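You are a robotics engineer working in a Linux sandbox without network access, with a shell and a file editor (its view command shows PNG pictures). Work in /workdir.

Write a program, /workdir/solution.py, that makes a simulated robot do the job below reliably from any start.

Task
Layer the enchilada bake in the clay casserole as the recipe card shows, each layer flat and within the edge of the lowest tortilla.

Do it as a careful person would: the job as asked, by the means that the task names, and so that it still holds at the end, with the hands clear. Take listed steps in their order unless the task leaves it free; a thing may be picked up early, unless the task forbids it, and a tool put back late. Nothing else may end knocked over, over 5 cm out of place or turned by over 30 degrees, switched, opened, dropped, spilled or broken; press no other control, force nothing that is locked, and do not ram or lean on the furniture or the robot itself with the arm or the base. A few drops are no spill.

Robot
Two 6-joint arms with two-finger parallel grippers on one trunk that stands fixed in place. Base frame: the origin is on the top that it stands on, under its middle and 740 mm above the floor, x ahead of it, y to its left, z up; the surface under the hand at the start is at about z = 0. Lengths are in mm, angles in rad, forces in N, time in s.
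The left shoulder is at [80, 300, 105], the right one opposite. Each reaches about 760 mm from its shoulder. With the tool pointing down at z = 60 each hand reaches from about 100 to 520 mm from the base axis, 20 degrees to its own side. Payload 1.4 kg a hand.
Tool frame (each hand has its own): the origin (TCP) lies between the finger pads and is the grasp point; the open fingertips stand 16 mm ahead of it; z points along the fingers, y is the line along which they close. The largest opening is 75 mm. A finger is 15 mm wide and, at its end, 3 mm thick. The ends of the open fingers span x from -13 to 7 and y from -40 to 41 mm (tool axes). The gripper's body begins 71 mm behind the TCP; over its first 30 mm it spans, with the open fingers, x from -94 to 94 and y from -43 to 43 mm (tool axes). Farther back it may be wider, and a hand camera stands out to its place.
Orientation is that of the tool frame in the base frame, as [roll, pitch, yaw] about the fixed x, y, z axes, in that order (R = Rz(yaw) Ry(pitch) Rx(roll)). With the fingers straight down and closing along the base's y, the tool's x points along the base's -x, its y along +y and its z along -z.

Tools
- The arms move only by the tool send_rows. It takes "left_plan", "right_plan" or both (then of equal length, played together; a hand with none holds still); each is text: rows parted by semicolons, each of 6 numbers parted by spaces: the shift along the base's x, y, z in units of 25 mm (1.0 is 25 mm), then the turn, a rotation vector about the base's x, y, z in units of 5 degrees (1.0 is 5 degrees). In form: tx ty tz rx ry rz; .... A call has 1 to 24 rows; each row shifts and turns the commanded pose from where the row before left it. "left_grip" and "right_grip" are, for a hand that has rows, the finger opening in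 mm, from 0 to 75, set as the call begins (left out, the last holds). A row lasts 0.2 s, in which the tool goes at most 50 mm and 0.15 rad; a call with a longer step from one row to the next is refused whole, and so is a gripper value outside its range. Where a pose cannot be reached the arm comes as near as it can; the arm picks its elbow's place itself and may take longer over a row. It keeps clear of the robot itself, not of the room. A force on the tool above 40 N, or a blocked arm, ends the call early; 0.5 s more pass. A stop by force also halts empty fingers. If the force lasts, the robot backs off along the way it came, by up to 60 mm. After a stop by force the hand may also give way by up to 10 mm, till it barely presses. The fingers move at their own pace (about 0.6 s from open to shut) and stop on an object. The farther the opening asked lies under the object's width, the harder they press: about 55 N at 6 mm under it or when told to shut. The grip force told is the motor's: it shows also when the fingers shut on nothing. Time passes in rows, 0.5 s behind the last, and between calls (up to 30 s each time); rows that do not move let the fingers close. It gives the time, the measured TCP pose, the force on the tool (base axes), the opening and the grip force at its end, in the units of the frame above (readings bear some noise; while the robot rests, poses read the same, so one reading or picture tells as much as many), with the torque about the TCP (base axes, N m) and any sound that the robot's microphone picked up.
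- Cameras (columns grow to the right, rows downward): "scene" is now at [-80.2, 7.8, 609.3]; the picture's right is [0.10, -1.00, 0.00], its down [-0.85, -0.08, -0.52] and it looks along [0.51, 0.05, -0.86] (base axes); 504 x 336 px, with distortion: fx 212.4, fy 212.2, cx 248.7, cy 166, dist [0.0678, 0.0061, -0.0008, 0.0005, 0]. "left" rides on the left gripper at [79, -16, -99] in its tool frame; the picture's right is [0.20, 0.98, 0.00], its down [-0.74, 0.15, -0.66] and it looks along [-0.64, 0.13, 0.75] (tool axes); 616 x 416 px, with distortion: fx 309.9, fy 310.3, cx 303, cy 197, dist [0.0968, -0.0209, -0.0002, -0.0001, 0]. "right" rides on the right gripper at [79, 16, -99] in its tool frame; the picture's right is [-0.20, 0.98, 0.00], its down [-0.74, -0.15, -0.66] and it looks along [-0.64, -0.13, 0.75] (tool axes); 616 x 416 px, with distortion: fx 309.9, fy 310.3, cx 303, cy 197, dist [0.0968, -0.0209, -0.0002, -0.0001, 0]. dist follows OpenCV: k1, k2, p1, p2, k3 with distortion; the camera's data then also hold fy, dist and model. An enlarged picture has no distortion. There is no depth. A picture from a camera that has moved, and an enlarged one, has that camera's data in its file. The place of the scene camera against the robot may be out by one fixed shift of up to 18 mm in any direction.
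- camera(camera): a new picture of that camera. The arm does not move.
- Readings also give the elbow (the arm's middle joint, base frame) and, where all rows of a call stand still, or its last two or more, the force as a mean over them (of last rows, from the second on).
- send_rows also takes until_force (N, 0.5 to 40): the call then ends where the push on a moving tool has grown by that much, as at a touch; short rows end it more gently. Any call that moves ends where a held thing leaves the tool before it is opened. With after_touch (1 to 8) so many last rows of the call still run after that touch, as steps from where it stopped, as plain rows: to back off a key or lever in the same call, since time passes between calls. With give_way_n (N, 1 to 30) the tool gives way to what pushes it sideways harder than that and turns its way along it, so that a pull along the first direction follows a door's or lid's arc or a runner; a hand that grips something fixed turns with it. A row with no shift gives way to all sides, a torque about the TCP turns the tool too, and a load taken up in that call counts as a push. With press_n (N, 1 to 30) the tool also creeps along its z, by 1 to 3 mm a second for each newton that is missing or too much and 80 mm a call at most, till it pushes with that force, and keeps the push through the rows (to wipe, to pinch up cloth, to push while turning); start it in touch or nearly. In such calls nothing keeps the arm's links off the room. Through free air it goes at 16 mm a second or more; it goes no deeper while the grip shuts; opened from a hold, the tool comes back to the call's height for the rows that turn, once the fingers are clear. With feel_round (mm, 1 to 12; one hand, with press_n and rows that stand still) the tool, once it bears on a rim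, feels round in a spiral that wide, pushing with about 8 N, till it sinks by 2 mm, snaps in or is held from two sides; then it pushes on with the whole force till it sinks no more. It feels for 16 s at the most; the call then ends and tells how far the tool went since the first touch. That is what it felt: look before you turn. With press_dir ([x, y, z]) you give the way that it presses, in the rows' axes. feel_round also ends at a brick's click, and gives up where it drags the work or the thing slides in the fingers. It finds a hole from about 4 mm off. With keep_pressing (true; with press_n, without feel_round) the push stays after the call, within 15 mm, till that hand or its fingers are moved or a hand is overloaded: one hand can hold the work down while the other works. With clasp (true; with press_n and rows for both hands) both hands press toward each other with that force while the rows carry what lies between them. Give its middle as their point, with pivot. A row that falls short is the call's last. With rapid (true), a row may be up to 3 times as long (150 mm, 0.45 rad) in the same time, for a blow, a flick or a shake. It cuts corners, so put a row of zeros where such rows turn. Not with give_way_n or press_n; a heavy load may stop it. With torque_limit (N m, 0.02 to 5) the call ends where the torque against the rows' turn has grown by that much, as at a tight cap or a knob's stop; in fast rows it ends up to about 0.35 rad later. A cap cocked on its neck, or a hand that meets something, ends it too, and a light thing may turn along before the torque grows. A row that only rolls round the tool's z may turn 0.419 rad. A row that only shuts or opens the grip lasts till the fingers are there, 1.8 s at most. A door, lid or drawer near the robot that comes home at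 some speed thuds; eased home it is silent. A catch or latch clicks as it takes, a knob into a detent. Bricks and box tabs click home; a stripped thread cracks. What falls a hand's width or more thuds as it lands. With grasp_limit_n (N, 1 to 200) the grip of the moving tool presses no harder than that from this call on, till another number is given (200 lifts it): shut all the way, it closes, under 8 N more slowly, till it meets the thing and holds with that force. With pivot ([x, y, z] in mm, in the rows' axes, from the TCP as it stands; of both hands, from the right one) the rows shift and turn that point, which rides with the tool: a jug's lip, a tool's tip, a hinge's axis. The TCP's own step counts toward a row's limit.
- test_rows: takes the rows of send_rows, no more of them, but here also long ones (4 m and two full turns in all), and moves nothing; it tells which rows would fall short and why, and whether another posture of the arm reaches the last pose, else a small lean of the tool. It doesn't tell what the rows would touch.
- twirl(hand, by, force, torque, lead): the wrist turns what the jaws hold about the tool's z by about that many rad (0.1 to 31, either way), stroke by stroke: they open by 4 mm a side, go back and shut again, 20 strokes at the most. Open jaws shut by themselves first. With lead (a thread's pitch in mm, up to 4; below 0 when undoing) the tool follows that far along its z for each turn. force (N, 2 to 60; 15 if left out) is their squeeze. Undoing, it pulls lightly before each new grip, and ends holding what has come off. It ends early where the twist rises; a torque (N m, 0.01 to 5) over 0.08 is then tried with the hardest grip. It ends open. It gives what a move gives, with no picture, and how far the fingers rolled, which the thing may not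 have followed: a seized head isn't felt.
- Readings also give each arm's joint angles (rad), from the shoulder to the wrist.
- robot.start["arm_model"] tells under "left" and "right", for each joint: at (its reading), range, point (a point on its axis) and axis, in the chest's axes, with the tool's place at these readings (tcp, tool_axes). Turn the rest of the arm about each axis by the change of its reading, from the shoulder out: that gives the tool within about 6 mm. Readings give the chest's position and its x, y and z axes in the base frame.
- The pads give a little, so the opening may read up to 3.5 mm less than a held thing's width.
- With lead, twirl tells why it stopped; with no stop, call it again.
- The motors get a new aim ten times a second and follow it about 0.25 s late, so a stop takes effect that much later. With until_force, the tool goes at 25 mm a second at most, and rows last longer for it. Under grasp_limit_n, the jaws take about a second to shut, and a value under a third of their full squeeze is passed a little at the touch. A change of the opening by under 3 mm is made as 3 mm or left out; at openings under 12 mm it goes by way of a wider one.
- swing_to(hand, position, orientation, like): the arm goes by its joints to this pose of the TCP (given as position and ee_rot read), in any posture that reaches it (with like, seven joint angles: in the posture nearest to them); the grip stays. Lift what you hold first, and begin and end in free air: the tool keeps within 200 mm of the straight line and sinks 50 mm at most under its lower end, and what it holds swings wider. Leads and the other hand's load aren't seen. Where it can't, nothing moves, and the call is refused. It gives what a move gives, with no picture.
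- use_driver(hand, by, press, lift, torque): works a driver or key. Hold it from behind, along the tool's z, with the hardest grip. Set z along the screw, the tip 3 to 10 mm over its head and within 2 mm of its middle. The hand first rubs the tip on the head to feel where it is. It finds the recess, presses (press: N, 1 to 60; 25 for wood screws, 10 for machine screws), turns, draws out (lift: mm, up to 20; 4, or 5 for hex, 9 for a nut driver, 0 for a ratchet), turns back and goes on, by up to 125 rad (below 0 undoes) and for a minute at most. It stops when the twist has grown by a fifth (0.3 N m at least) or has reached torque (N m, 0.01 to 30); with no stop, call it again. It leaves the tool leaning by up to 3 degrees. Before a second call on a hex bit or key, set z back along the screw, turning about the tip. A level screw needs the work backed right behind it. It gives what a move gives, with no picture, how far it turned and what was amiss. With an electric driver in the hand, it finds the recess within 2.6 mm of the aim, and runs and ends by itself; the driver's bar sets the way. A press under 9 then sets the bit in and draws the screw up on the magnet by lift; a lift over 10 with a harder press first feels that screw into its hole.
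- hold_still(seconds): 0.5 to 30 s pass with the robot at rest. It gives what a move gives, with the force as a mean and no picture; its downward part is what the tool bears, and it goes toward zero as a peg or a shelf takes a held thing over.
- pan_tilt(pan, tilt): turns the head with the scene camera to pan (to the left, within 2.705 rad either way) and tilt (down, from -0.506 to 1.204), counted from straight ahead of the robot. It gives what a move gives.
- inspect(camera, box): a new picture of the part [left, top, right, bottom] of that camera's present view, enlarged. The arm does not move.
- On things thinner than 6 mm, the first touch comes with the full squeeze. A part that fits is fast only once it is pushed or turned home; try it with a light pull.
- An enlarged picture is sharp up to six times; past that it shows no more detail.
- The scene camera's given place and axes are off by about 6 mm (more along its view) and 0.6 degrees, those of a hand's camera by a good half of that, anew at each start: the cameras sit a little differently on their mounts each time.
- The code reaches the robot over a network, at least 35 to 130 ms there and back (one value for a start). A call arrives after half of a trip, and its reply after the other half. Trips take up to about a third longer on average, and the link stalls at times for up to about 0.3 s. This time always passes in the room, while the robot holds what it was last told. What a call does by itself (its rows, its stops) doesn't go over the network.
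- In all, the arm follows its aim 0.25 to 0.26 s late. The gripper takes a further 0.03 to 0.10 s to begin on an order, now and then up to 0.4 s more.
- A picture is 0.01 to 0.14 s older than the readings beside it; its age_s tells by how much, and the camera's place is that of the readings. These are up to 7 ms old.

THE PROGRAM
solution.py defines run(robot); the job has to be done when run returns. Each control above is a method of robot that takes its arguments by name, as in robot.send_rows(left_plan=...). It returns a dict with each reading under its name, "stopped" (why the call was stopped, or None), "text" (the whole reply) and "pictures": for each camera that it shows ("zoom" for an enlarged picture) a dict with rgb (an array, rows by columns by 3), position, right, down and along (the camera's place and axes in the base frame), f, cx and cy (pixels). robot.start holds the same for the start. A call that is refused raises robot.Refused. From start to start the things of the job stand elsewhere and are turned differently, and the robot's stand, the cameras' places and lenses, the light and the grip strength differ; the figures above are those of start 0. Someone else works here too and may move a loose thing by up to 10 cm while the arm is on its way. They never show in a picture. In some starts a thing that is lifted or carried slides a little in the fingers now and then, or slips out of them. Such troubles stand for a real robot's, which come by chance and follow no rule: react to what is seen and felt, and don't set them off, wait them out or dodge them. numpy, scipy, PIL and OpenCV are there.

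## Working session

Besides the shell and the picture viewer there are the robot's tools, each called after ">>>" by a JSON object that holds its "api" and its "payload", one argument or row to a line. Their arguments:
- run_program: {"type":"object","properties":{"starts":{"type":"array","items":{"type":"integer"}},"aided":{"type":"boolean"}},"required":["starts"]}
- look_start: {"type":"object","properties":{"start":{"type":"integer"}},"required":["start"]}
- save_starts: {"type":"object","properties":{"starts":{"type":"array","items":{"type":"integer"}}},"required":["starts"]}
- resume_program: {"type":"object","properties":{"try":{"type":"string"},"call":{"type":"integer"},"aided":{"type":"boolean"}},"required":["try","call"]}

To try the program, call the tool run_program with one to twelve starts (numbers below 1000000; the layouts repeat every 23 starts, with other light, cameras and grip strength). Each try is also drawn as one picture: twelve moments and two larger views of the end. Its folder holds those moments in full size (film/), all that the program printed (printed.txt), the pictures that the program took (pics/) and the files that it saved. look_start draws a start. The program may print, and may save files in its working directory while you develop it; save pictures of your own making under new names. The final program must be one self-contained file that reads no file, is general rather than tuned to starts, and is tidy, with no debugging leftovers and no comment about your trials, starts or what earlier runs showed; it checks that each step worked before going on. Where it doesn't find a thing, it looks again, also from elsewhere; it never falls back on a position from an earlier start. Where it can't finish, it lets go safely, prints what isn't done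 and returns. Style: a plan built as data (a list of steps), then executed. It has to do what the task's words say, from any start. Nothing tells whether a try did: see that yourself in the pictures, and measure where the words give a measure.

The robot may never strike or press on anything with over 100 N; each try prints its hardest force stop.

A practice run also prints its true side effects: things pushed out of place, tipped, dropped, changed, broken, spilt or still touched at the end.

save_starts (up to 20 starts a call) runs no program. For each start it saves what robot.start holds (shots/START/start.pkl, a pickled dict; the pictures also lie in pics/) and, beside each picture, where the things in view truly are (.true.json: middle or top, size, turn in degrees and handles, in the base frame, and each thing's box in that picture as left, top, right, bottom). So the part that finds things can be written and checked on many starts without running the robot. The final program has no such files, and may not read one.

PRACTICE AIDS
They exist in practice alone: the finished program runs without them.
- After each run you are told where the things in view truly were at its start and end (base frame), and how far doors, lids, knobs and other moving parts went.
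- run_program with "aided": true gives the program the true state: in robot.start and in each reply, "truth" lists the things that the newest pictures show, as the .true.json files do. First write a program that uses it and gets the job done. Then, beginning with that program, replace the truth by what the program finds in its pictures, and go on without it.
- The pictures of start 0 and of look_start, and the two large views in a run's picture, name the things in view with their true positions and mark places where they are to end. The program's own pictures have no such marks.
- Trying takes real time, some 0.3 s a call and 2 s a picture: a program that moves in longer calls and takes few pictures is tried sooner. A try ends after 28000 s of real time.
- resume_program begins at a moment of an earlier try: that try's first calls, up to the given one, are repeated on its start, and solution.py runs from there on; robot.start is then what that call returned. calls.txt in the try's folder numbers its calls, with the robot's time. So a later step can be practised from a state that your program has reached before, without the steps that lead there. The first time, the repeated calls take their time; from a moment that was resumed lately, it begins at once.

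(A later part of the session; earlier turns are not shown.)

```bash
cd /workdir; cat src/p4*.py src/p5*.py
```

```text
# -------------------------------------------------------------------------------------- seeing

TABLE = vector(np.arange(60, 760, 20)[:, None], np.arange(-860, 861, 20), TOPPING_THICKNESS)


@dataclass(eq=False)
class Sighting:
    kind: Kind
    centre: np.ndarray
    pixel: np.ndarray
    yaw: float
    score: float
    lie: Lie = None


class TopView:
    """A shot redrawn on a plane: for each cell its place and its colour, and whether it is seen."""

    def __init__(self, model, shot, centre, half, step, flattest=0.35, slope=(0, 0, 0)):
        self.model, self.shot, self.camera, self.step = model, shot, model.camera(shot.joints), step
        self.eye = place_of(self.camera)
        cells = np.arange(-(half // step), half // step + 1) * step
        x, y = cells[:, None], cells[None, :]
        self.places = centre + vector(x, y, x * slope[X] + y * slope[Y])
        pixels = np.clip(model.project(self.camera, self.places), -9, 9999).astype(np.float32)
        rays = self.eye - self.places
        self.seen = lookup(shot.free, pixels) & (rays[..., Z] > flattest * norm(rays))
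        self.rgb = cv2.remap(np.float32(shot.rgb), pixels, None, cv2.INTER_LINEAR)

    def channel(self, tint):
        return tinted(self.rgb, tint)

    def disc(self, radius):
        return cv2.getStructuringElement(cv2.MORPH_ELLIPSE, (2 * int(radius / self.step) + 1,) * 2)

    def shows_well(self, points, margin=22):
        """Which of the points are seen from near and from above, with all that lies round them."""
        rays = self.eye - self.places
        well = np.uint8(self.seen & (norm(rays) < 380) & (rays[..., Z] > 0.6 * norm(rays)))
        well = cv2.erode(well, self.disc(margin), borderType=cv2.BORDER_CONSTANT, borderValue=0)
        return lookup(well > 0, (points - self.places[0, 0])[..., 1::-1] / self.step)

    def smoothed(self, image, blur):
        seen = np.float32(self.seen)
        total, weight = (cv2.GaussianBlur(part, (0, 0), blur / self.step) for part in (image * seen, seen))
        return total / (weight + 1e-6)

    def slopes(self, tint, blur, faint):
        """The way in which the tint grows at each cell; about 1 long at any edge that is more than faint."""
        image = self.channel(tint)
        slopes = np.array(np.gradient(self.smoothed(image, blur) - self.smoothed(image, 4 * blur))) * 3.5 * blur / self.step
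        return np.float32(slopes * self.seen / (maximum_filter(np.hypot(*slopes), 3) + faint))

    def match(self, slopes, covers, size, yaw, fewest):
        """For each cell, how well the edges about it fit the shape; less where under that share of it shows."""
        half = int(size / self.step) + 4
        fine = (np.arange(-3 * half - 1, 3 * half + 2) / 3) * self.step
        x, y = fine[:, None], fine[None, :]
        shape = np.float32(covers(x * np.cos(yaw) + y * np.sin(yaw), y * np.cos(yaw) - x * np.sin(yaw)))
        edges = np.array(np.gradient(cv2.GaussianBlur(shape, (0, 0), 1.8)[1::3, 1::3]))
        fit, shown = (sum(cv2.filter2D(image, -1, kernel, borderType=cv2.BORDER_CONSTANT) for image, kernel in pairs)
                      for pairs in (zip(slopes, edges), [(np.float32(self.seen), np.hypot(*edges))]))
        return fit / np.maximum(shown, fewest * np.hypot(*edges).sum())

    def greenness(self, kind):
        """For each cell, how much of what lies about it is as green as this kind of thing."""
        green = np.uint8(self.seen & (self.channel(GREEN) > self.shot.plain_green + kind.greener[0]))
        green = cv2.morphologyEx(cv2.medianBlur(green, 3), cv2.MORPH_CLOSE, self.disc(0.7 * kind.radius))
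        return cv2.GaussianBlur(np.float32(green), (0, 0), 0.55 * kind.radius / self.step, borderType=cv2.BORDER_CONSTANT)

    def find(self, kind, least, fewest=0.8, yaws=None):
        """The things of this kind that show here, the clearest first."""
        if yaws is None or not kind.face:
            yaws = np.radians(np.arange(0, 360, 12)) if kind.face else [0.0]
        if kind is JALAPENO:
            scores = self.greenness(kind)[None]
        else:
            slopes = self.slopes(kind.tint, 0.9 * self.step, 0.25 if kind in SHEETS else 0.08)
            scores = np.array([self.match(slopes, kind.covers, kind.radius, yaw, fewest) for yaw in yaws])
        score = scores.max(0)
        peaks = (score > least) & (score == maximum_filter(score, int(kind.radius / self.step) * 2 + 1))
        sightings = []
        for i, j in np.argwhere(peaks[1:-1, 1:-1]) + 1:
            turn = scores[:, i, j].argmax()
            between_cells = vector(summit(*scores[turn, i - 1:i + 2, j]), summit(*scores[turn, i, j - 1:j + 2]), 0)
            centre = self.places[i, j] + self.step * between_cells
            sightings.append(Sighting(kind, centre, self.model.project(self.camera, centre[None])[0],
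                                      yaws[turn], score[i, j]))
        return sorted(sightings, key=lambda sighting: -sighting.score)


def summit(before, at, after):
    """Where the parabola through three evenly spaced values peaks, counted from the middle one."""
    return float(np.clip((after - before) / (4 * at - 2 * before - 2 * after + 1e-9), -0.5, 0.5))


def tints_at(model, shot, tint, points):
    """The tint in which a shot shows these points; NaN where it doesn't show them."""
    pixels = model.project(model.camera(shot.joints), points) + 0.5
    index = np.clip(pixels, 0, model.lens.size - 1).astype(int)
    return np.where(lookup(shot.free, pixels), tinted(shot.rgb[index[..., 1], index[..., 0]], tint), np.nan)


def ring_tint(model, shot, tint, centre, radius, percentile=50):
    values = tints_at(model, shot, tint, ring(centre, radius, 36))
    return np.nanpercentile(values, percentile) if np.isfinite(values).any() else np.nan


def share_shown(model, shot, landmark, flattest=0.4):
    """How much of a landmark's outline the shot should show."""
    camera, outline = model.camera(shot.joints), landmark.outline(model.state)
    rays = place_of(camera) - outline
    return (lookup(shot.free, model.project(camera, outline)) & (rays[:, Z] > flattest * norm(rays))).mean()


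def follow_rounds(model, shot):
    """Fits the round things that should be in view; gives those that turn out not to be there."""
    shares = {landmark: share_shown(model, shot, landmark) for landmark in model.known(*ROUNDS)}
    shown = [landmark for landmark in shares if shares[landmark] > 0.2]
    before = model.state, model.covariance
    model.fit_rounds(shot, shown)
    missed = [landmark for landmark in shown if landmark.support < 0.35]
    if missed:
        model.state, model.covariance = before
        model.fit_rounds(shot, [landmark for landmark in shown if landmark not in missed])
    return [landmark for landmark in missed if shares[landmark] > 0.5]


def sight_rounds(model, shot):
    """The casserole and the sheets that a shot shows, the clearest first."""
    eye = place_of(model.camera(shot.joints))
    high = TopView(model, shot, at_height(eye, DISH.height), 500, 6, 0.4)
    low = TopView(model, shot, at_height(eye, TORTILLA.height), 480, 4, 0.4)
    dishes = [s for s in high.find(DISH, 0.36, 0.6)
              if ring_tint(model, shot, RED, s.centre, DISH.radius - RIM_WIDTH / 2) > 0.44]
    sheets = [s for kind in SHEETS for s in low.find(kind, 0.28, 0.6)
              if ring_tint(model, shot, RED, s.centre, 0.8 * kind.radius) < 0.55]
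    return dishes[:1] + sorted(sheets, key=lambda s: -s.score)


def spot_rounds(model, shot, rough=False):
    """Brings the round things' landmarks up to date with a shot; rough is for an arm not yet calibrated."""
    sightings = sight_rounds(model, shot)
    again = {model.nearest(sighting.kind, sighting.centre, 45): sighting.pixel for sighting in sightings[::-1]}
    again.pop(None, None)
    if rough and again:
        model.fit_points(shot, list(again), list(again.values()), 6.0)
    for landmark in follow_rounds(model, shot):
        model.drop(landmark)
    for sighting in sightings:
        kind = sighting.kind
        centre = model.locate(shot, sighting.pixel, kind.height)
        if any(norm(model.centre(other) - centre) < 0.7 * (kind.radius + other.kind.radius)
               for other in model.known(*ROUNDS)):
            continue
        before = model.state, model.covariance
        landmark = model.add(kind, centre)
        model.fit_rounds(shot, [landmark], (16, 8, 4, 3))
        if landmark.support < (0.55 if kind is DISH else 0.7):
            model.drop(landmark)
            model.state, model.covariance = before


def looks_right(model, shot, sighting):
    """Whether a sighting has the hue of its kind."""
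    low, high = sighting.kind.greener
    return not sighting.kind.face or low < ring_tint(model, shot, GREEN, sighting.centre, 7) - shot.plain_green < high


def stands_out(model, shot, sighting):
    """Whether a topping's face is paler than nearly all that lies around it."""
    kind, centre = sighting.kind, sighting.centre
    return not kind.face or (ring_tint(model, shot, kind.tint, centre, 7, 60)
                             > ring_tint(model, shot, kind.tint, centre, kind.radius + 8, 80) + 0.04)


def find_slate(model, shot, centre, radius):
    """The dark slate about a place, as a corner: for both edges, the heading into it and how far off they run."""
    around = np.concatenate([ring(np.zeros(3), radius + out, 48) for out in (4, 9, 14, 20, 26)])
    slate = np.nan_to_num(np.sign(0.28 - tints_at(model, shot, WARM, centre + around)))
    if (slate > 0).sum() < 8:
        return np.zeros(2), np.full(2, 99.0)
    headings, edges = np.radians(np.arange(0, 360, 3)), np.arange(-56.0, 50)
    beyond = np.float32(1 + np.tanh(((level(headings) @ around.T)[:, None] - edges[:, None]) / 2))
    score = (beyond * np.float32(slate)) @ np.roll(beyond, -30, 0).transpose(0, 2, 1)
    turn, *offs = np.unravel_index(score.argmax(), score.shape)
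    headings = headings[turn] + np.array([0, np.pi / 2])
    to_eye = place_of(model.camera(shot.joints)) - centre
    return headings, edges[offs] + SLATE_HEIGHT * np.maximum(-level(headings) @ to_eye / to_eye[Z], 0)


def find_lie(model, shot, sighting):
    """How a topping lies: on the table, on the slate, or leaning on the slate's edge."""
    kind = sighting.kind
    headings, edges = find_slate(model, shot, at_height(sighting.centre, SLATE_HEIGHT), kind.radius)
    uphill, edge = headings[edges.argmax()], edges.max()
    if edges.min() > 0:
        uphill, edge = bearing(edges @ level(headings)), norm(edges)
    x, y = grid(*[np.arange(-26, 26.5)] * 2)
    along = (vector(x, y, 0) @ level(uphill - sighting.yaw))[kind.covers(x, y)]
    if edge < along.mean() + 1.5:
        return Lie(uphill, edge, 0.0, TOPPING_THICKNESS + SLATE_HEIGHT)
    tilts = np.radians(np.arange(40, 5, -1))
    reaches = SLATE_HEIGHT / np.tan(tilts) + TOPPING_THICKNESS * np.sin(tilts) + along.min() * np.cos(tilts)
    tilt = np.interp(edge, reaches, tilts)
    tilt *= SLATE_HEIGHT / np.sin(tilt) < np.ptp(along) + 1
    return Lie(uphill, edge, tilt, TOPPING_THICKNESS * np.cos(tilt) - along.min() * np.sin(tilt))


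def set_on(model, shot, sighting, lie):
    """The sighting, moved to the middle of the topping's face if it lies like that."""
    depth = 0 if sighting.kind.face else TOPPING_THICKNESS / 2 * lie.normal
    centre = model.locate(shot, sighting.pixel, (lie.height * UP - depth)[Z]) + depth
    return replace(sighting, centre=centre, lie=lie)


def face_pixel(model, shot, sighting):
    return model.project(model.camera(shot.joints), sighting.centre[None])[0]


def sight_toppings(model, shot, room, centre, half, step):
    """The toppings that a shot shows about a place, each at the height of what it lies on."""
    view = TopView(model, shot, at_height(centre, TOPPING_THICKNESS + SLATE_HEIGHT / 2), half, step, 0.3)
    view.seen &= room.open_table(view.places, view.eye)
    sightings = []
    for sighting in sorted((s for kind in TOPPINGS for s in view.find(kind, 0.33)), key=lambda s: -s.score):
        if looks_right(model, shot, sighting) and all(norm(s.centre - sighting.centre) > 22 for s in sightings):
            for _ in range(2):
                sighting = set_on(model, shot, sighting, find_lie(model, shot, sighting))
            sightings.append(sighting)
    return view, sightings


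def spot_toppings(model, shot, room, centre, half, step=1.5):
    """Brings the toppings' landmarks about a place up to date with a shot."""
    view, sightings = sight_toppings(model, shot, room, centre, half, step)
    room.looks += view.shows_well(TABLE)
    seen = {}
    for landmark in model.known(*TOPPINGS):
        place = model.centre(landmark)
        same = next((s for s in sightings if s.kind is landmark.kind and norm((s.centre - place)[:2]) < 22), None)
        if view.shows_well(place) and not (same and abs(same.lie.height - landmark.lie.height) < 2.5):
            model.drop(landmark)
            landmark = same and model.add(same.kind, same.centre, 1.0)
        if same:
            sightings.remove(same)
            seen[landmark] = same
    for sighting in sightings:
        ray = view.eye - sighting.centre
        if sighting.score > 0.42 and ray[Z] > 0.45 * norm(ray) and stands_out(model, shot, sighting):
            seen[model.add(sighting.kind, sighting.centre, 1.0)] = sighting
    for landmark, sighting in seen.items():
        if landmark.lie is None or view.shows_well(sighting.centre):
            landmark.yaw, landmark.lie = sighting.yaw, sighting.lie
    if seen:
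        model.fit_points(shot, list(seen), [face_pixel(model, shot, sighting) for sighting in seen.values()], 2.0)


def follow_topping(model, shot, topping):
    """Fits a known topping in a close and slanting shot; False where the shot shows that it has gone."""
    kind, centre, lie = topping.kind, model.centre(topping), topping.lie
    view = TopView(model, shot, centre, 55, 1.0, 0.15, lie.slope * bool(kind.face))
    for sighting in view.find(kind, 0.27, yaws=topping.yaw + np.radians([-12, 0, 12])):
        if norm(sighting.centre - centre) < 16 and looks_right(model, shot, sighting):
            pixel = sighting.pixel if kind.face else face_pixel(model, shot, set_on(model, shot, sighting, lie))
            model.fit_points(shot, [topping], [pixel], 3.0)
            return True
    ray = view.eye - centre
    return min(ray @ lie.normal, ray[Z]) < 0.35 * norm(ray)


def find_slats(model, shots, landmark, about=None):
    """The heading of the slats under a sheet, and how far to the left of its middle a gap runs."""
    centre, pitch = model.centre(landmark), SLAT_PITCH[landmark.kind]
    headings = np.radians(np.arange(-90, 90, 0.5))
    across = level(headings + np.pi / 2)[:, :2].T
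    waves = np.array([1, 2, 3]) * 2j * np.pi / pitch
    echoes = aligned = 0
    for shot in shots:
        view = TopView(model, shot, at_height(centre, SLAT_HEIGHT), 122, 1.5, 0.5)
        slopes = np.array(np.gradient(2 * view.smoothed(view.channel(BRIGHT), 1.2)))
        slopes *= view.seen / (maximum_filter(np.hypot(*slopes), 7) + 0.1)
        usable = (np.hypot(*slopes) > 0.2) & (norm(view.places - centre) < 122)
        for sheet in model.known(*SHEETS):
            usable &= norm(view.places - model.centre(sheet)) > sheet.kind.radius + 5
        top, slopes = view.places[usable], slopes[:, usable].T
        foot = top + (top - view.eye) * SLAT_HEIGHT / (view.eye[Z] - SLAT_HEIGHT)
        top, foot = ((points - centre)[:, :2] @ across for points in (top, foot))
        rise = slopes @ across
        slat = np.where(rise > 0, np.minimum(top, foot) - SLAT_WIDTH / 2, np.maximum(top, foot) + SLAT_WIDTH / 2)
        weight = rise**16 / norm(slopes)[:, None]**12
        echoes = echoes + np.array([(weight * np.exp(wave * slat)).sum(0) for wave in waves])
        aligned = aligned + weight.sum(0)
    gaps = np.arange(-pitch / 2, pitch / 2, 0.25)
    score = (echoes.T @ np.exp(-np.outer(waves, gaps + pitch / 2))).real
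    square = (aligned[:180] + aligned[180:]).argmax()
    best = max(square, square + 180, key=lambda i: score[i].max() if about is None else abs(np.cos(headings[i] - about)))
    return headings[best], gaps[score[best].argmax()]


def contrast(views, room, tint, inner, *outers):
    """For each row of points, how steadily the tint is higher at the inner ones than at all the outer ones."""
    votes = []
    for model, shot in views:
        values = tints_at(model, shot, tint, np.array([inner, *outers]))
        vote = np.tanh((values[0] - np.maximum(values[1], np.fmax.reduce(values[1:]))) / 0.12)
        eye = place_of(model.camera(shot.joints))
        votes.append(np.where((norm(inner - eye) > 750) | room.hides(inner, eye), np.nan, vote))
    votes = np.concatenate(votes, -1)
    return np.nansum(votes, -1) / (np.isfinite(votes).sum(-1) + inner.shape[-2])


def find_card(views, room):
    """The pose of the middle of the recipe card's lower edge, from its border and its nine round pictures."""
    def border(inset):
        side, upright = CARD_WIDTH / 2 - inset, np.linspace(12, 200, 8)
        return np.r_[vector(0, side, upright), vector(0, -side, upright), vector(0, np.linspace(-200, 200, 14), inset)]

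    def pictures(radius):
        column, row, angle = grid([106, -29, -163], [60, 147, 235], np.radians(np.arange(0, 360, 60)))
        return vector(0, column + radius * np.cos(angle), row + radius * np.sin(angle))

    best, sweeps = np.array([550.0, 0.0, 0.0]), [(12, (18, 36, 0), 9), (6, (3, 3, 4), 6), (2, (3, 4, 3), 4)]
    if room.card is not None:
        best, sweeps = at_height(place_of(room.card), bearing(room.card[:3, X])), sweeps[1:]
    room = replace(room, card=None)
    for step, counts, margin in sweeps:
        options = best + np.transpose(grid(*(np.arange(-n, n + 1) for n in counts))) * step * np.array([1, 1, 0.004])
        poses = shift(at_height(options, 0)) @ spin(Z, options[:, 2])
        faces = poses @ spin(Y, CARD_LEAN)
        score = (contrast(views, room, PALE, carry(faces, border(margin)), carry(faces, border(-margin)))
                 + 2 * contrast(views, room, WARM, carry(faces, pictures(33 - margin)), carry(faces, pictures(33 + margin))))
        best = options[score.argmax()]
    return poses[score.argmax()], score.max() / 3


def find_wall(views, room, start, end, outward):
    """How far outward from the line between two points the wooden top ends, and how clear that is."""
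    distances = np.arange(0, 650, 3.0)
    lines = np.linspace(start, end, 30) + distances[:, None, None] * outward
    score = contrast(views, room, WARM, *(lines + beyond * outward for beyond in (-9, 9, 60, 150, 280)))
    score = np.convolve(score, np.ones(5) / 5, "same")
    return distances[score.argmax()], score.max()


# ------------------------------------------------------------------------------------ planning

def outside(*beyond):
    """The distance from a box, given how far a point lies beyond each of its sides; below 0 inside."""
    return np.sqrt((np.maximum(beyond, 0)**2).sum(0)) + np.minimum(np.max(beyond, 0), 0)


@dataclass
class Room:
    """What the arms have to keep clear of: the casserole, the card, the walls, the low things and each other."""
    arms: list
    dish: np.ndarray = None
    card: np.ndarray = None
    back_wall: float = np.inf
    right_wall: float = -np.inf
    racks: list = field(default_factory=list)
    looks: np.ndarray = field(default_factory=lambda: np.zeros(TABLE.shape[:2]))

    def on_card(self, points):
        """Points in the card's frame: x into its face, z up along it."""
        face = self.card @ spin(Y, CARD_LEAN)
        return (points - place_of(face)) @ face[:3, :3]

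    def distance(self, points):
        """How far each point is from the nearest tall thing, below 0 inside it."""
        gaps = [self.back_wall - points[..., X], points[..., Y] - self.right_wall]
        if self.dish is not None:
            out = norm(points[..., :2] - self.dish[:2])
            inner = np.interp(points[..., Z], [DISH_FLOOR, DISH.height], [DISH_FLOOR_RADIUS, DISH.radius - RIM_WIDTH])
            gaps.append(outside(np.maximum(inner - out, out - DISH.radius), points[..., Z] - DISH.height))
        if self.card is not None:
            local = self.on_card(points)
            before, past = -local[..., X], abs(local[..., Y]) - CARD_WIDTH / 2
            over = points[..., Z] - CARD_HEIGHT * np.cos(CARD_LEAN)
            gaps += [outside(abs(before + 8) - 8, past, over), outside(before, past + CARD_OVERHANG, over)]
        return np.min(gaps, 0)

    def headroom(self, points):
        """How far each point is from the slate, the racks and the toppings."""
        mounds = self.racks + [(arm.model.centre(m), m.kind.radius) for arm in self.arms
                               for m in arm.model.known(*TOPPINGS)]
        gap = points[..., Z] - SLATE_HEIGHT
        near = points[..., Z] < 60
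        low = points[near]
        gap[near] = np.min([gap[near], *(np.maximum(norm(low[:, :2] - top[:2]) - radius, low[:, Z] - top[Z])
                                         for top, radius in mounds)], 0)
        return gap

    def hides(self, points, eye):
        """Which of the points can't be seen from there for the card or the casserole."""
        hidden = np.zeros(np.broadcast_shapes(points.shape, eye.shape)[:-1], bool)
        if self.card is not None:
            near, far = self.on_card(eye), self.on_card(points)
            crossing = far + (near - far) * far[..., :1] / (far[..., :1] - near[..., :1] + 1e-9)
            hidden |= (far[..., X] > -3) & (abs(crossing[..., Y]) < CARD_WIDTH / 2 + 6) & (crossing[..., Z] < CARD_HEIGHT)
        if self.dish is not None:
            crossing = points + (eye - points) * (DISH.height - points[..., 2:]) / (eye[..., 2:] - points[..., 2:])
            hidden |= (norm(crossing[..., :2] - self.dish[:2]) < DISH.radius) & (points[..., Z] < DISH.height)
        return hidden

    def open_table(self, points, eye):
        """Which of the points lie on a part of the table that can be seen from there."""
        off_racks = np.all([norm(points[..., :2] - top[:2]) > radius for top, radius in self.racks], 0)
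        return (self.distance(points) > 0) & ~self.hides(points, eye) & off_racks

    def clearance(self, arm, q, opening, low=False, load=None):
        """How much room the arm has at each set of joint readings, in mm; below 0 where it can't go.

        With low, the fingers may be down among the low things, and the hand close over them. load
        holds points of what hangs from the fingertips.
        """
        result = np.full(q.shape[:-1], -np.inf)
        within = joint_room(q) > 0
        q = q[within]
        links = arm.model.links(q)
        fingers, body = (carry(links[-1], points) for points in hand_shape(arm.side, opening))
        if load is not None:
            body = np.concatenate([body, tip_of(links[-1])[:, None] + load], 1)
        hand, balls = np.concatenate([fingers, body], 1), housings(links)
        gaps = [self.distance(hand).min(1), (self.distance(balls) - HOUSING_RADII).min(1),
                (self.headroom(body) + SLATE_HEIGHT if low else self.headroom(hand)).min(1),
                self_clearance(arm.side, q, opening),
                250 * joint_room(q), 70 * (q[:, 2] - ELBOW_LEAST)]
        for other in self.arms:
            if other is not arm:
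                spine = place_of(np.array(arm_links(other.side, other.joints)))
                gaps += [from_segment(np.concatenate([body, balls], 1), a, b).min(1) - girth
                         for a, b, girth in zip(spine, spine[1:], (90, 110, 120, 160))]
        result[within] = np.min(gaps, 0)
        return result

    def pose_clearance(self, arm, poses, opening, low=False, load=None):
        return self.clearance(arm, arm.model.joints(poses), opening, low, load)


def raised(poses, height):
    return shift(UP * height) @ poses


def stance(arm, heading, reach, height, pitch):
    """Joint angles that hold the fingertips straight out from the shoulder."""
    return arm.model.joints(tip_pose(at_height(arm.base + np.asarray(reach)[..., None] * level(heading), height),
                                     heading, np.radians(pitch)))


def route(arm, room, goal, opening, load=None):
    """Stations on a short and clear way to these joint angles."""
    if joint_room(goal) < 0:
        raise NoRoom(f"the {arm.name} arm does not reach there")
    ends = np.array([arm.joints, goal])
    wanted = min(18, room.clearance(arm, ends, opening, load=load).min() - 2)
    if room.clearance(arm, np.linspace(*ends, 24), opening, load=load).min() >= wanted:
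        return [goal]
    heading, posture, roll = grid(-arm.side * np.linspace(*ends[:, 0], 3), range(3), [*ends[:, 5], 0])
    hubs = stance(arm, heading, *np.array([[260, 205, 68], [340, 185, 72], [210, 150, 82]])[posture].T)
    hubs[:, 5] = roll
    above = [arm.model.joints(raised(arm.model.tool(ends), height)) for height in (30, 75)]
    stations = np.concatenate([*above, hubs])
    stations = np.r_[ends, stations[room.clearance(arm, stations, opening, load=load) >= wanted]]
    a, b = np.triu_indices(len(stations), 1)
    clear = room.clearance(arm, np.linspace(stations[a], stations[b], 14), opening, load=load).min(0)
    costs = np.zeros((len(stations),) * 2)
    costs[a, b] = np.where(clear >= min(wanted, 6),
                           0.5 + norm(stations[a] - stations[b]) + 0.2 * np.maximum(wanted - clear, 0), 0)
    onward = dijkstra(costs, directed=False, indices=1, return_predecessors=True)[1]
    if onward[0] < 0:
        raise NoRoom(f"the {arm.name} arm has no clear way")
    way = [onward[0]]
    while way[-1] != 1:
        way.append(onward[way[-1]])
    return list(stations[way])


def viewpoint(arm, room, points, distance, opening, unlike=()):
    """Joint angles from which the hand camera has a steep, open view of the points, unlike some earlier ones."""
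    centre = points.mean(0)
    width, height = arm.model.lens.size
    turn, pitch, roll, column, far = grid(np.radians([-70, -35, 0, 35, 70]), np.radians(np.arange(45, 110, 9)),
                                          np.radians(np.arange(-108, 109, 24)), [0.2, 0.35, 0.5, 0.65, 0.8], [1, 1.3, 1.6])
    tools = tip_pose(np.zeros(3), bearing(centre - arm.base) + turn, pitch, roll)
    cameras = tools @ arm.model.mounted()
    spots = np.c_[column * width, (0.2 + 0.4 * abs(column - 0.5)) * height]
    rays = np.einsum("nij,nj->ni", cameras[:, :3, :3], arm.model.lens.rays(spots))
    eyes = centre - (far * distance)[:, None] * rays
    poses = shift(eyes - place_of(cameras)) @ tools
    joints = arm.model.joints(poses)
    usable = room.clearance(arm, joints, opening) > 22
    if not usable.any():
        raise NoRoom(f"the {arm.name} camera can't get a view")
    shown = lookup(arm.model.free_view(opening), arm.model.project(poses[usable] @ arm.model.mounted(), points))
    shown &= ~room.hides(points, eyes[usable, None])
    joints = joints[usable]
    score = 2 * shown.mean(-1) - 2 * rays[usable, Z] - 0.8 * far[usable] - 0.12 * norm(joints - arm.joints)
    for earlier in unlike:
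        score += 0.6 * np.minimum(norm(joints - earlier), 1.0)
    return joints[score.argmax()]


def resting(arm, room):
    """Joint angles at which the arm is drawn in and turned out of the other one's way."""
    options = stance(arm, arm.side * np.radians(np.arange(45, -20, -5)), 215, 160, 76)
    return options[np.minimum(room.clearance(arm, options, arm.opening), 22).argmax()]
```

```bash
cd /workdir; cat src/p6*.py
```

```text
# ------------------------------------------------------------------------------------ handling

FINGER_LEAN = np.radians(19)
SHEET_OPENING, SLIDE_UNDER, SHEET_FORCE = 26.0, 6.0, 200.0
PAD_WIDTH, PINCH_MARGIN, PINCH_FORCE = 12.0, 9.0, 4.5
FINGERS_OVER_FLOOR, ABOVE_TOPPING, ABOVE_STACK = 2.0, 45.0, 55.0
LET_GO_ABOVE = 8.0  # the sauced sheets squirt away from under the lightest push, so nothing is pressed down


@dataclass
class Hold:
    """How the hand stands to a thing; each field may also be a row of choices.

    offset leads from the thing's middle to the fingertips: along the heading, to its left, and up.
    """
    offset: np.ndarray
    heading: np.ndarray
    pitch: np.ndarray
    roll: np.ndarray
    opening: np.ndarray

    def __getitem__(self, index):
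        return Hold(*(part[index] for part in vars(self).values()))

    def turned(self, heading, pitch):
        same = np.ones_like(heading)
        return Hold(np.outer(same, self.offset), heading, pitch, same * self.roll, same * self.opening)

    def pose(self, centre, ahead=0.0, up=0.0, out=0.0):
        """The tool's pose, shifted ahead and up, and drawn back along the fingers by out."""
        offset = self.offset + vector(ahead - out * np.cos(self.pitch), 0, up + out * np.sin(self.pitch))
        lean = FINGER_LEAN * abs(np.sin(self.roll))
        return shift(centre) @ spin(Z, self.heading) @ tip_pose(offset, 0, self.pitch, self.roll, lean)

    def above(self, centre, height):
        return self.pose(centre, -0.7 * height * np.cos(self.pitch), height)


def finger_ends(poses, opening):
    """Points on the last 30 mm of both fingers."""
    finger = np.r_[FINGER_OUTLINE[1:6], subdivide(FINGER_OUTLINE[1:6], 4), [[-18, 5, 1]]]
    return np.concatenate([carry(poses @ shift(vector(0, sign * opening / 2, 0)), on_finger(finger, sign, 0))
                           for sign in (-1, 1)], -2)


def beside(points, top, radius):
    """How far the points keep from a low round thing, for each row of them."""
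    return np.maximum(norm(points[..., :2] - top[:2]) - radius, 3 * (points[..., Z] - top[Z])).min(-1)


def awkward(arm, holds, place):
    """From 0 where the fingers point away from the shoulder to 1 where they point back at it."""
    return np.sin((holds.heading - bearing(place - arm.base)) / 2)**2


def crowding(clear):
    return 5 * np.exp(-np.maximum(clear, 0) / 9)


def cheapest(holds, cost, usable, what):
    if not usable.any():
        raise NoRoom(f"there is no room to {what}")
    best = np.where(usable, cost, np.inf).argmin()
    return holds[best], cost[best]


def edge_holds(model, sheet):
    """Ways to take a sheet by its edge, with one finger over it and one under it."""
    heading, aside, pitch, roll = grid(np.radians(np.arange(0, 360, 5)), np.arange(-15, 16, 3.0),
                                       np.radians(np.arange(49, 70, 4)), [-np.pi / 2, np.pi / 2])
    spokes = sheet.outline(model.state) - model.centre(sheet)
    radius = np.interp(heading + np.pi - aside / sheet.kind.radius, bearing(spokes), norm(spokes), period=2 * np.pi)
    depth = np.minimum(10.5, SHEET_OPENING * np.cos(pitch) - 1.5)
    lower = vector((depth - 0.5) / np.tan(pitch) - 2 - np.sqrt(radius**2 - aside**2), aside, -depth)
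    return Hold(lower + SHEET_OPENING / 2 * vector(np.sin(pitch), 0, np.cos(pitch)), heading, pitch, roll,
                np.full_like(pitch, SHEET_OPENING))


def room_in_rack(model, sheet, slats, holds):
    """How far the fingers keep from the slats and from the other sheets as they go in and shut."""
    centre, pitch, (heading, gap) = model.centre(sheet), SLAT_PITCH[sheet.kind], slats
    points = np.concatenate([finger_ends(holds.pose(centre, ahead), opening) for ahead, opening
                             in ((-SLIDE_UNDER, SHEET_OPENING), (0, SHEET_OPENING), (0, SHEET_THICKNESS))], -2)
    off_gap = abs(((points - centre) @ level(heading + np.pi / 2) - gap + pitch / 2) % pitch - pitch / 2)
    gaps = [np.maximum((pitch - SLAT_WIDTH) / 2 - off_gap, 3 * (points[..., Z] - SLAT_HEIGHT)).min(-1)]
    return np.min(gaps + [beside(points, model.centre(other) + UP, other.kind.radius)
                          for other in model.known(*SHEETS) if other is not sheet], 0)


def choose_edge(arm, room, sheet, slats, stack):
    """The best way to take a sheet off its rack, among those in which it can also be laid on the stack."""
    centre = arm.model.centre(sheet)
    holds = edge_holds(arm.model, sheet)
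    holds = holds[joint_room(arm.model.joints(holds.pose(centre))) > 0]
    spare = room_in_rack(arm.model, sheet, slats, holds)
    holds, spare = holds[spare > 1.5], spare[spare > 1.5]
    way = np.array([holds.pose(centre), holds.pose(centre, -SLIDE_UNDER, 20, 28)])
    clear = room.pose_clearance(arm, way, SHEET_OPENING, low=True).min(0)
    cost = (abs(holds.offset[:, Y]) / 15 + abs(np.degrees(holds.pitch) - 57) / 7
            + awkward(arm, holds, centre) + crowding(clear) - 0.6 * np.minimum(spare, 6))
    for roll in np.unique(holds.roll):
        typical = Hold(vector(20 - sheet.kind.radius, 0, 9), 0, 0, roll, SHEET_OPENING)
        try:
            cost[holds.roll == roll] += choose_trailing(arm, room, sheet.kind, typical, stack, 10)[1]
        except NoRoom:
            clear[holds.roll == roll] = 0
    return cheapest(holds, cost, clear > 7, f"take the {sheet.kind.name}")[0]


def peeling(arm, room, kind, hold, centre):
    """Poses that lift a sheet off its rack, tipping the hand over no more than the wrist needs."""
    poses = []
    for part in np.linspace(0.1, 1, 8):
        pitches = hold.pitch + np.radians(np.arange(0, 70, 2))
        holds = hold.turned(np.full_like(pitches, hold.heading), pitches)
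        options = holds.pose(centre, 40 * part, 2 * kind.radius * part)
        usable = room.pose_clearance(arm, options, SHEET_THICKNESS, low=True) > 9
        if not usable.any():
            break
        hold = holds[usable.argmax()]
        poses.append(options[usable.argmax()])
    return poses


def hanging(kind):
    """Points round the room that a thing takes up under the fingertips."""
    if kind in TOPPINGS:
        return ring(-6 * UP, kind.radius + 4, 8)
    return np.r_[ring((20 - kind.radius) * UP, kind.radius, 8), ring((15 - 2 * kind.radius) * UP, 30, 6)]


def trailing(kind, hold, stack):
    """Poses that bring a hanging sheet over the stack, set its far edge down and draw it out flat."""
    free = kind.radius - hold.offset[..., X]
    way = [(free - 25, free + 16 + max(DISH.height - 7 - stack[Z], 0)), (free - 10, free - 11),
           (0.58 * free - 10, 0.62 * free - 9), (10, 11), (0, 0)]
    return np.array([hold.pose(stack, ahead, up) for ahead, up in way])


def choose_trailing(arm, room, kind, hold, stack, least=2):
    turn, pitch = grid(np.radians(np.arange(-120, 121, 8)), np.radians(np.arange(46, 75, 4)))
    holds = hold.turned(bearing(stack - arm.base) + turn, pitch)
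    way = np.r_[trailing(kind, holds, stack), [holds.pose(stack, out=22), holds.pose(stack, up=50, out=30)]]
    clear = room.pose_clearance(arm, way, 12, low=True).min(0)
    cost = abs(turn) / 2 + abs(np.degrees(pitch) - 58) / 7 + crowding(clear)
    return cheapest(holds, cost, clear > least, f"lay the {kind.name}")


def pinches(kind, turns):
    """For each turn of the heading from a topping's own x: the best place for the pads, its width, and how unsure."""
    cells = np.arange(-26, 26.1, 0.5)
    pad, best = int(PAD_WIDTH), []
    for turn in turns:
        points = vector(cells[:, None], cells[None, :], 0) @ spin(Z, turn)[:3, :3].T
        shape = kind.covers(points[..., X], points[..., Y])
        faces, touches, slants = [], [], []
        for sign in (-1, 1):
            profile = sliding_window_view(np.where(shape, sign * cells, -30).max(1), 2 * pad + 1)
            faces.append(profile.max(1))
            touching = profile > faces[-1][:, None] - 0.8
            touches.append((touching * cells[52 - pad:53 + pad]).sum(1) / touching.sum(1))
            slants.append(abs(np.gradient(gaussian_filter(faces[-1], 2), 0.5)))
        ahead, width = cells[pad:-pad], faces[0] + faces[1]
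        off_middle = abs(ahead - cells @ shape.sum(1) / shape.sum())
        unsure = abs(touches[0] - touches[1]) / 8 + off_middle / 12 + np.minimum(slants[0] + slants[1], 3)
        unsure = uniform_filter1d(np.where(width > 12, unsure, 9), 13)
        i = unsure.argmin()
        near = slice(max(i - 8, 0), i + 9)
        left, right = faces[1][near].max(), faces[0][near].max()
        best.append((ahead[i], (left - right) / 2, left + right, unsure[i]))
    return np.transpose(best)


def leans(lie, heading):
    """A topping's tilt up along a heading, and across it."""
    return lie.tilt * np.cos(heading - lie.uphill), lie.tilt * abs(np.sin(heading - lie.uphill))


def choose_pinch(arm, room, topping):
    """The best way to take a topping between the fingertips."""
    model, kind, lie = arm.model, topping.kind, topping.lie
    centre, headings = model.centre(topping), np.radians(np.arange(0, 360, 5))
    which, pitch = grid(range(len(headings)), np.radians(np.r_[42:50:1.5, 52:91:4]))
    ahead, aside, width, unsure = pinches(kind, headings - topping.yaw)[:, which]
    rise, sway = leans(lie, headings[which])
    ahead += TOPPING_THICKNESS / 2 * np.sin(rise)
    depth = np.minimum(TOPPING_THICKNESS - ahead * np.tan(rise), centre[Z]) - FINGERS_OVER_FLOOR
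    offset = vector(ahead - 2.5 + 9 * np.cos(pitch), aside, 5.6 * np.cos(pitch) - depth)
    holds = Hold(offset, headings[which], pitch, 0 * pitch, width + 2 * PINCH_MARGIN)
    points = finger_ends(holds.pose(centre), holds.opening)
    over_slate = (points - centre) @ level(lie.uphill) > lie.edge - 3
    shallower = np.maximum(over_slate * (SLATE_HEIGHT + FINGERS_OVER_FLOOR - points[..., Z]), 0).max(-1)
    holds.offset[:, Z] += shallower
    way = np.array([holds.pose(centre), holds.above(centre, ABOVE_TOPPING)])
    clear = room.pose_clearance(arm, way, 60, low=True).min(0)
    others = [(model.centre(other), other.kind.radius) for other in model.known(*TOPPINGS) if other is not topping]
    spare = np.min([beside(points, *other) for other in others + room.racks], 0)
    cost = (unsure + abs(np.degrees(pitch + rise) - 72) / 15 + (np.degrees(sway) / 7)**2 + shallower / 1.5
            + awkward(arm, holds, centre) / 2 + crowding(clear) - np.minimum(spare, 8) / 4)
    return cheapest(holds, cost, clear > 3, f"take the {kind.name}")[0]


def as_if_level(hold, topping, tip_from_middle):
    """How a topping is held, told as if it lay level, and a little lower for what stays unsure of its tilt."""
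    rise, sway = leans(topping.lie, hold.heading)
    offset = tip_from_middle @ (spin(Z, hold.heading) @ spin(Y, -rise))[:3, :3]
    offset[Y] = hold.offset[Y]
    offset[Z] += topping.kind.radius * (sway + topping.lie.tilt / 4)
    return replace(hold, offset=offset, pitch=hold.pitch + rise)


def choose_setting(arm, room, kind, hold, spot):
    """The best way to set a topping down with its face at the spot, tilted as little as can be."""
    heading, tilt = grid(np.radians(np.arange(0, 360, 6)), np.radians(np.arange(-24, 25, 3)))
    holds = hold.turned(heading, hold.pitch + tilt)
    holds.offset[:, Z] += LET_GO_ABOVE + 0.8 * kind.radius * abs(np.sin(tilt))
    way = np.array([holds.pose(spot), holds.above(spot, ABOVE_STACK / 2), holds.above(spot, ABOVE_STACK)])
    clear = room.pose_clearance(arm, way, hold.opening, low=True).min(0)
    cost = abs(np.degrees(tilt)) / 6 + awkward(arm, holds, spot) + crowding(clear)
    return cheapest(holds, cost, clear > 5, f"set the {kind.name} down")
```

```bash
cd /workdir; cat src/p7*.py
```

```text
# ------------------------------------------------------------------------------------- the job

RECIPE = [(TORTILLA, 1), (CHEESE, 1), (MUSHROOM, 3), (TORTILLA, 1), (CHEESE, 1), (ONION, 3),
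          (TORTILLA, 1), (CHEESE, 1), (JALAPENO, 3)]
SPOT_RING = 33.0
SEARCH_FIRST = np.array([460.0, -300.0, 0.0])
TRIES = 6

# Stances for looking round, in degrees: the turn toward the other arm, the pitch and the roll.
ROLLS = [(0, 72, roll) for roll in (0, 55, 110, -55, -110)]
GLANCES = [[(45, 78, 0), (35, 52, 0), (10, 52, 0), (-25, 62, 0)],
           [(55, 66, 40), (25, 62, -40), (-5, 46, 40), (-20, 70, -40)]]


@dataclass
class Held:
    arm: Arm
    kind: Kind
    hold: Hold


class Cook:
    """Keeps track of the table and the stack, and carries out the steps."""

    def __init__(self, robot):
        self.arms = [Arm(robot, name) for name in SIDES]
        self.room = Room(self.arms)
        self.busy = self.held = None
        self.off_centre, self.height = np.zeros(3), DISH_FLOOR
        self.spots, self.filled = None, []
        self.slat_headings, self.failures = {}, []

    # Getting about

    def go(self, arm, goal, opening=None, load=None, pace=34):
        """Brings an arm to these joint angles, after the other one has made way."""
        if arm is not self.busy:
            self.busy = None
            for other in self.arms:
                if other is not arm:
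                    self.rest(other)
            self.busy = arm
        arm.swing(route(arm, self.room, goal, max(arm.opening, opening or 0), load), pace, grip=opening)

    def rest(self, arm):
        arm.swing(route(arm, self.room, resting(arm, self.room), arm.opening), 34)

    def view(self, arm, points, distance, unlike=()):
        """A shot of some points, unlike some earlier shots, with the fingers shut so that they hide little."""
        self.go(arm, viewpoint(arm, self.room, points, distance, 0, [shot.joints for shot in unlike]), 0)
        return arm.look()

    def glance(self, arm, stances, opening):
        shots = []
        for turn, pitch, roll in stances:
            joints = stance(arm, -arm.side * np.radians(turn), 225, 195, pitch)
            joints[5] = np.radians(roll)
            arm.swing([joints], 36, grip=opening)
            shots.append(arm.look())
        return shots

    # Finding things

    def places(self, *kinds):
        """Where either arm has seen things of these kinds, each thing once."""
        places = []
        for arm in self.arms:
            places += [place for place in map(arm.model.centre, arm.model.known(*kinds))
                       if all(norm(place - other) > 1.2 * kinds[0].radius for other in places)]
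        return places

    def forget(self, kind, place):
        for arm in self.arms:
            if landmark := arm.model.nearest(kind, place, 1.3 * kind.radius):
                arm.model.drop(landmark)

    def miss(self, kind, place):
        """Notes that a thing has gone from a place, and is likely to be near it."""
        self.forget(kind, place)
        self.room.looks[norm((TABLE - place)[..., :2]) < 125] = -1

    def survey(self):
        """Calibrates both arms, and finds the casserole, the sheets, the card and the walls."""
        views, room = [], self.room
        for first, stances in zip((True, False), GLANCES):
            for arm in self.arms:
                model, shots = arm.model, []
                if first:
                    shots = self.glance(arm, ROLLS, 75)
                    model.fit_fingers(shots, arm.opening)
                    shots = [Shot(shot.rgb, shot.joints, model.free_view(arm.opening)) for shot in shots]
                shots += self.glance(arm, stances, 0)
                for shot in 2 * shots:
                    model.move_on(shot.joints)
                    spot_rounds(model, shot, rough=True)
                views += [(model, shot) for shot in shots]
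            room.dish, room.card = next(iter(self.places(DISH)), None), None
            room.card, clearness = find_card(views, room)
            if room.dish is not None and clearness > 0.25:
                break
        else:
            raise Trouble("the casserole or the recipe card is not to be seen")
        right = [view for view in views if view[0].side < 0]
        room.right_wall = -350 - find_wall(right, room, vector(150, -350, 0), vector(650, -350, 0), vector(0, -1, 0))[0]
        room.back_wall = 500 + find_wall(right, room, vector(500, room.right_wall + 20, 0),
                                         vector(500, room.right_wall + 400, 0), vector(1, 0, 0))[0]
        room.racks = [(place, kind.radius + 24) for kind in SHEETS for place in self.places(kind)]

    def search(self, kind):
        """Looks over the least seen parts of the table till a thing of this kind is known."""
        room = self.room
        reach = np.array([norm(TABLE - arm.base) + 30 * arm.side for arm in self.arms])
        likely = room.open_table(TABLE, TABLE + 200 * UP) & (room.distance(TABLE) > 15) & (reach.min(0) > 200)
        likely = likely * np.interp(reach.min(0), [620, 700], [1, 0]) * np.interp(TABLE[..., X], [100, 350], [0.1, 1])
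        for _ in range(24):
            if self.places(kind):
                return
            hint = np.mean([*self.places(*TOPPINGS), SEARCH_FIRST], 0)
            need = likely * 0.04**room.looks * np.exp(-norm(TABLE - hint) / 200)
            cell = np.unravel_index((need * gaussian_filter(need, 3)).argmax(), need.shape)
            arm, near = self.arms[reach[:, cell[0], cell[1]].argmin()], norm(TABLE - TABLE[cell]) < 110
            points = TABLE[near & (need > 0.15 * need[cell])]
            room.looks += 0.5 * (norm(TABLE - TABLE[cell]) < 50)
            with suppress(NoRoom):
                shot = self.view(arm, np.r_[points, ring(TABLE[cell], 25, 8)], 240, arm.shots[-3:])
                spot_rounds(arm.model, shot)
                spot_toppings(arm.model, shot, room, TABLE[cell], 240)
        raise Trouble(f"no {kind.name} is to be seen")

    def choose(self, kind):
        """The thing of this kind that is easiest to fetch, and the arm for it."""
        def cost(arm, place):
            reach, to_dish = norm((place - arm.base)[:2]), norm((self.room.dish - arm.base)[:2])
            failed = sum(other is arm and norm(there - place) < 30 for other, there in self.failures)
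            return (abs(reach - 340) + 3 * max(reach - 540, 0) + 6 * max(to_dish - 520, 0)
                    + 400 * failed + 25 * (arm is not self.busy))

        self.search(kind)
        choice = min(((arm, place) for arm in self.arms for place in self.places(kind)), key=lambda pair: cost(*pair))
        self.failures.append(choice)
        return choice

    def find_dish(self, arm):
        """Has the arm look at the casserole till it knows where that stands."""
        earlier = []
        for distance in (270, 270, 330, 330):
            shot = self.view(arm, ring(self.room.dish, DISH.radius, 20), distance, earlier)
            earlier.append(shot)
            if self.sight_dish(arm, shot):
                return shot
        raise Trouble("the casserole is not where it was")

    def sight_dish(self, arm, shot):
        """Whether the shot shows the casserole; notes where."""
        spot_rounds(arm.model, shot)
        dishes = sorted(arm.model.known(DISH), key=lambda dish: dish.support)
        for dish in dishes[:-1]:
            arm.model.drop(dish)
        if dishes:
            place = arm.model.centre(dishes[-1])
            if norm(place - self.room.dish) > 30:
                self.forget(DISH, self.room.dish)
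            self.room.dish = place
        return bool(dishes) and dishes[-1].support > 0.45

    def stack(self, arm):
        """The middle of the stack's top, as this arm sees it."""
        dishes = arm.model.known(DISH)
        return at_height((arm.model.centre(dishes[0]) if dishes else self.room.dish) + self.off_centre, self.height)

    # Sheets

    def take_sheet(self, kind):
        arm, place = self.choose(kind)
        model, shots = arm.model, []
        if not any(dish.support > 0.45 for dish in model.known(DISH)):
            self.find_dish(arm)
        for _ in range(2):
            shots.append(self.view(arm, ring(place, kind.radius + 35, 20), 250, shots))
            spot_rounds(model, shots[-1])
        sheet = model.nearest(kind, place, 45)
        if sheet is None:
            self.miss(kind, place)
            raise Trouble(f"the {kind.name} is not where it was")
        row = self.places(kind)
        about = bearing(row[1] - row[0]) + np.pi / 2 if kind is CHEESE and len(row) > 1 else self.slat_headings.get(kind)
        slats = find_slats(model, shots, sheet, about)
        hold = choose_edge(arm, self.room, sheet, slats, self.stack(arm))

        self.go(arm, model.joints(hold.pose(model.centre(sheet), -SLIDE_UNDER, 20, 28)), SHEET_OPENING)
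        arm.glide(hold.pose(model.centre(sheet), -SLIDE_UNDER, out=26), pace=10)
        if sheet in follow_rounds(model, arm.look()):
            raise Trouble(f"the {kind.name} has been moved")
        centre = model.centre(sheet)
        arm.creep(hold.pose(centre, -SLIDE_UNDER, out=16))
        arm.glide(hold.pose(centre, -SLIDE_UNDER), hold.pose(centre), pace=5)
        arm.settle(hold.pose(centre), 2, 1)
        arm.grip(0, grasp_limit_n=SHEET_FORCE)
        model.loosen(sheet, 4)
        follow_rounds(model, arm.look())
        offset = (arm.tip - model.centre(sheet)) @ spin(Z, hold.heading)[:3, :3]
        self.forget(kind, centre)
        if arm.opening < SHEET_THICKNESS / 3:
            self.miss(kind, centre)
            raise Trouble(f"the fingers missed the {kind.name}")
        self.held = Held(arm, kind, replace(hold, offset=at_height(offset, 9)))
        self.slat_headings[kind] = slats[0]
        arm.glide(*peeling(arm, self.room, kind, hold, centre), pace=12)

    def lay_sheet(self, kind):
        arm = self.held.arm
        hold = choose_trailing(arm, self.room, kind, self.held.hold, self.stack(arm))[0]
        self.go(arm, arm.model.joints(trailing(kind, hold, self.stack(arm))[0]), load=hanging(kind), pace=20)
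        self.check_hold(SHEET_THICKNESS)
        aimed = self.stack(arm)
        self.sight_dish(arm, arm.look())
        if norm(self.stack(arm) - aimed) > 25:
            raise Trouble("the casserole has been moved")
        arm.glide(*trailing(kind, hold, self.stack(arm))[1:4], pace=8)
        follow_rounds(arm.model, arm.look())
        stack = self.stack(arm)
        arm.creep(hold.pose(stack))
        self.check_hold(SHEET_THICKNESS)
        arm.grip(12)
        self.held = None
        arm.glide(hold.pose(stack, out=22), hold.pose(stack, up=50, out=30), pace=10)

    def check_hold(self, width):
        if self.held.arm.opening < width / 3:
            raise Slipped(f"the {self.held.kind.name} has slipped from the fingers")

    def add_sheet(self, kind):
        if not self.held:
            self.take_sheet(kind)
        self.lay_sheet(kind)

    def check_sheet(self, kind):
        arm = self.busy
        shot = self.find_dish(arm)
        if self.height == DISH_FLOOR:
            model = arm.model
            sheet = model.add(replace(kind, tint=(0, 1, 0)), self.stack(arm) + SHEET_THICKNESS * UP)
            model.fit_rounds(shot, [sheet], (16, 8, 4, 3))
            if sheet.support > 0.5:
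                self.off_centre = at_height(model.centre(sheet) - self.stack(arm), 0)
            model.drop(sheet)
        self.height += SHEET_THICKNESS

    # Toppings

    def take_topping(self, kind):
        arm, place = self.choose(kind)
        model, room = arm.model, self.room
        if not any(dish.support > 0.45 for dish in model.known(DISH)):
            self.find_dish(arm)
        shot = self.view(arm, ring(place, 45, 12), 190)
        follow_rounds(model, shot)
        spot_toppings(model, shot, room, place, 140, 1.0)
        topping = model.nearest(kind, place, 40)
        if topping is None:
            self.miss(kind, place)
            raise Trouble(f"the {kind.name} is not where it was")
        if room.distance(place) < 150:
            room.card = find_card([(model, shot) for shot in arm.shots], room)[0]
        hold, place = choose_pinch(arm, room, topping), model.centre(topping)
        self.go(arm, model.joints(hold.above(place, ABOVE_TOPPING)), min(hold.opening, 75))
        if not follow_topping(model, arm.look(), topping):
            self.miss(kind, place)
            raise Trouble(f"the {kind.name} has been moved")
        centre = model.centre(topping)
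        arm.creep(hold.above(centre, 16), pace=10)
        arm.creep(hold.pose(centre))
        arm.grip(0, grasp_limit_n=PINCH_FORCE)
        self.forget(kind, centre)
        if arm.opening < 14:
            self.miss(kind, centre)
            raise Trouble(f"the fingers missed the {kind.name}")
        self.held = Held(arm, kind, as_if_level(replace(hold, opening=arm.opening + 12), topping, arm.tip - centre))
        arm.glide(hold.above(centre, ABOVE_TOPPING), pace=12)

    def set_topping(self, kind):
        arm, room = self.held.arm, self.room
        if self.spots is None:
            self.spots = SPOT_RING * level(bearing(arm.base - room.dish) + np.arange(3) * 2 * np.pi / 3)
        options = []
        for index in set(range(len(self.spots))) - set(self.filled):
            lift = self.spots[index] + TOPPING_THICKNESS * UP
            with suppress(Trouble):
                options.append((*choose_setting(arm, room, kind, self.held.hold, self.stack(arm) + lift), index, lift))
        if not options:
            raise Trouble(f"there is no room to set the {kind.name} down")
        hold, _, index, lift = min(options, key=lambda option: option[1])
        aimed = self.stack(arm) + lift
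        self.go(arm, arm.model.joints(hold.above(aimed, ABOVE_STACK)), load=hanging(kind), pace=26)
        self.check_hold(hold.opening - 12)
        self.sight_dish(arm, arm.look())
        spot = self.stack(arm) + lift
        if norm(spot - aimed) > 25:
            raise Trouble("the casserole has been moved")
        arm.glide(hold.pose(spot), pace=9)
        arm.settle(hold.pose(spot), 4, 1)
        self.check_hold(hold.opening - 12)
        arm.grip(hold.opening)
        self.held = None
        self.filled.append(index)
        arm.glide(hold.above(spot, ABOVE_STACK), pace=12)
        arm.look()

    def add_topping(self, kind):
        if not self.held:
            self.take_topping(kind)
        self.set_topping(kind)

    def check_toppings(self, kind):
        self.find_dish(self.busy)
        self.height += TOPPING_THICKNESS
        self.filled = []

    # Troubles and the end

    def back_off(self):
        """Lifts the working hand clear after a step has gone wrong."""
        arm = self.busy
        if arm is None:
            return
        if not self.held and arm.opening < 10:
            arm.grip(14)
        for height in (50, 25, 10):
            poses = np.array([shift(vector(0, 0, height) - back * height * level(bearing(arm.tip - arm.base))) @ arm.pose
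                              for back in (0, 0.4, 0.8)])
            usable = joint_room(arm.model.joints(poses)) > 0.01
            if usable.any() and arm.tip[Z] < 80:
                arm.glide(poses[usable.argmax()], pace=10)
                return

    def attempt(self, step):
        """Whether the step worked, after some tries if need be."""
        for _ in range(TRIES):
            try:
                step.action(self, *step.arguments)
                self.failures = []
                return True
            except Trouble as trouble:
                print(f"{step.words}: {trouble}")
                if isinstance(trouble, Slipped) and self.held:
                    self.miss(self.held.kind, self.busy.tip)
                    self.held = None
                with suppress(Trouble):
                    self.back_off()
        return False

    def clear_hands(self):
        for arm in self.arms:
            self.rest(arm)


@dataclass
class Step:
    words: str
    action: object
    arguments: tuple = ()


def make_plan():
    plan = [Step("look over the table", Cook.survey)]
    for layer, (kind, count) in enumerate(RECIPE, 1):
        add, check = (Cook.add_sheet, Cook.check_sheet) if kind in SHEETS else (Cook.add_topping, Cook.check_toppings)
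        plan += [Step(f"layer {layer}, {kind.name} {piece} of {count}", add, (kind,)) for piece in range(1, count + 1)]
        plan.append(Step(f"check layer {layer}", check, (kind,)))
    return plan + [Step("take the hands away", Cook.clear_hands)]


def run(robot):
    cook, plan = Cook(robot), make_plan()
    for done, step in enumerate(plan):
        if not cook.attempt(step):
            print("Not done:", "; ".join(step.words for step in plan[done:]))
            return
    print("The bake is layered.")
```

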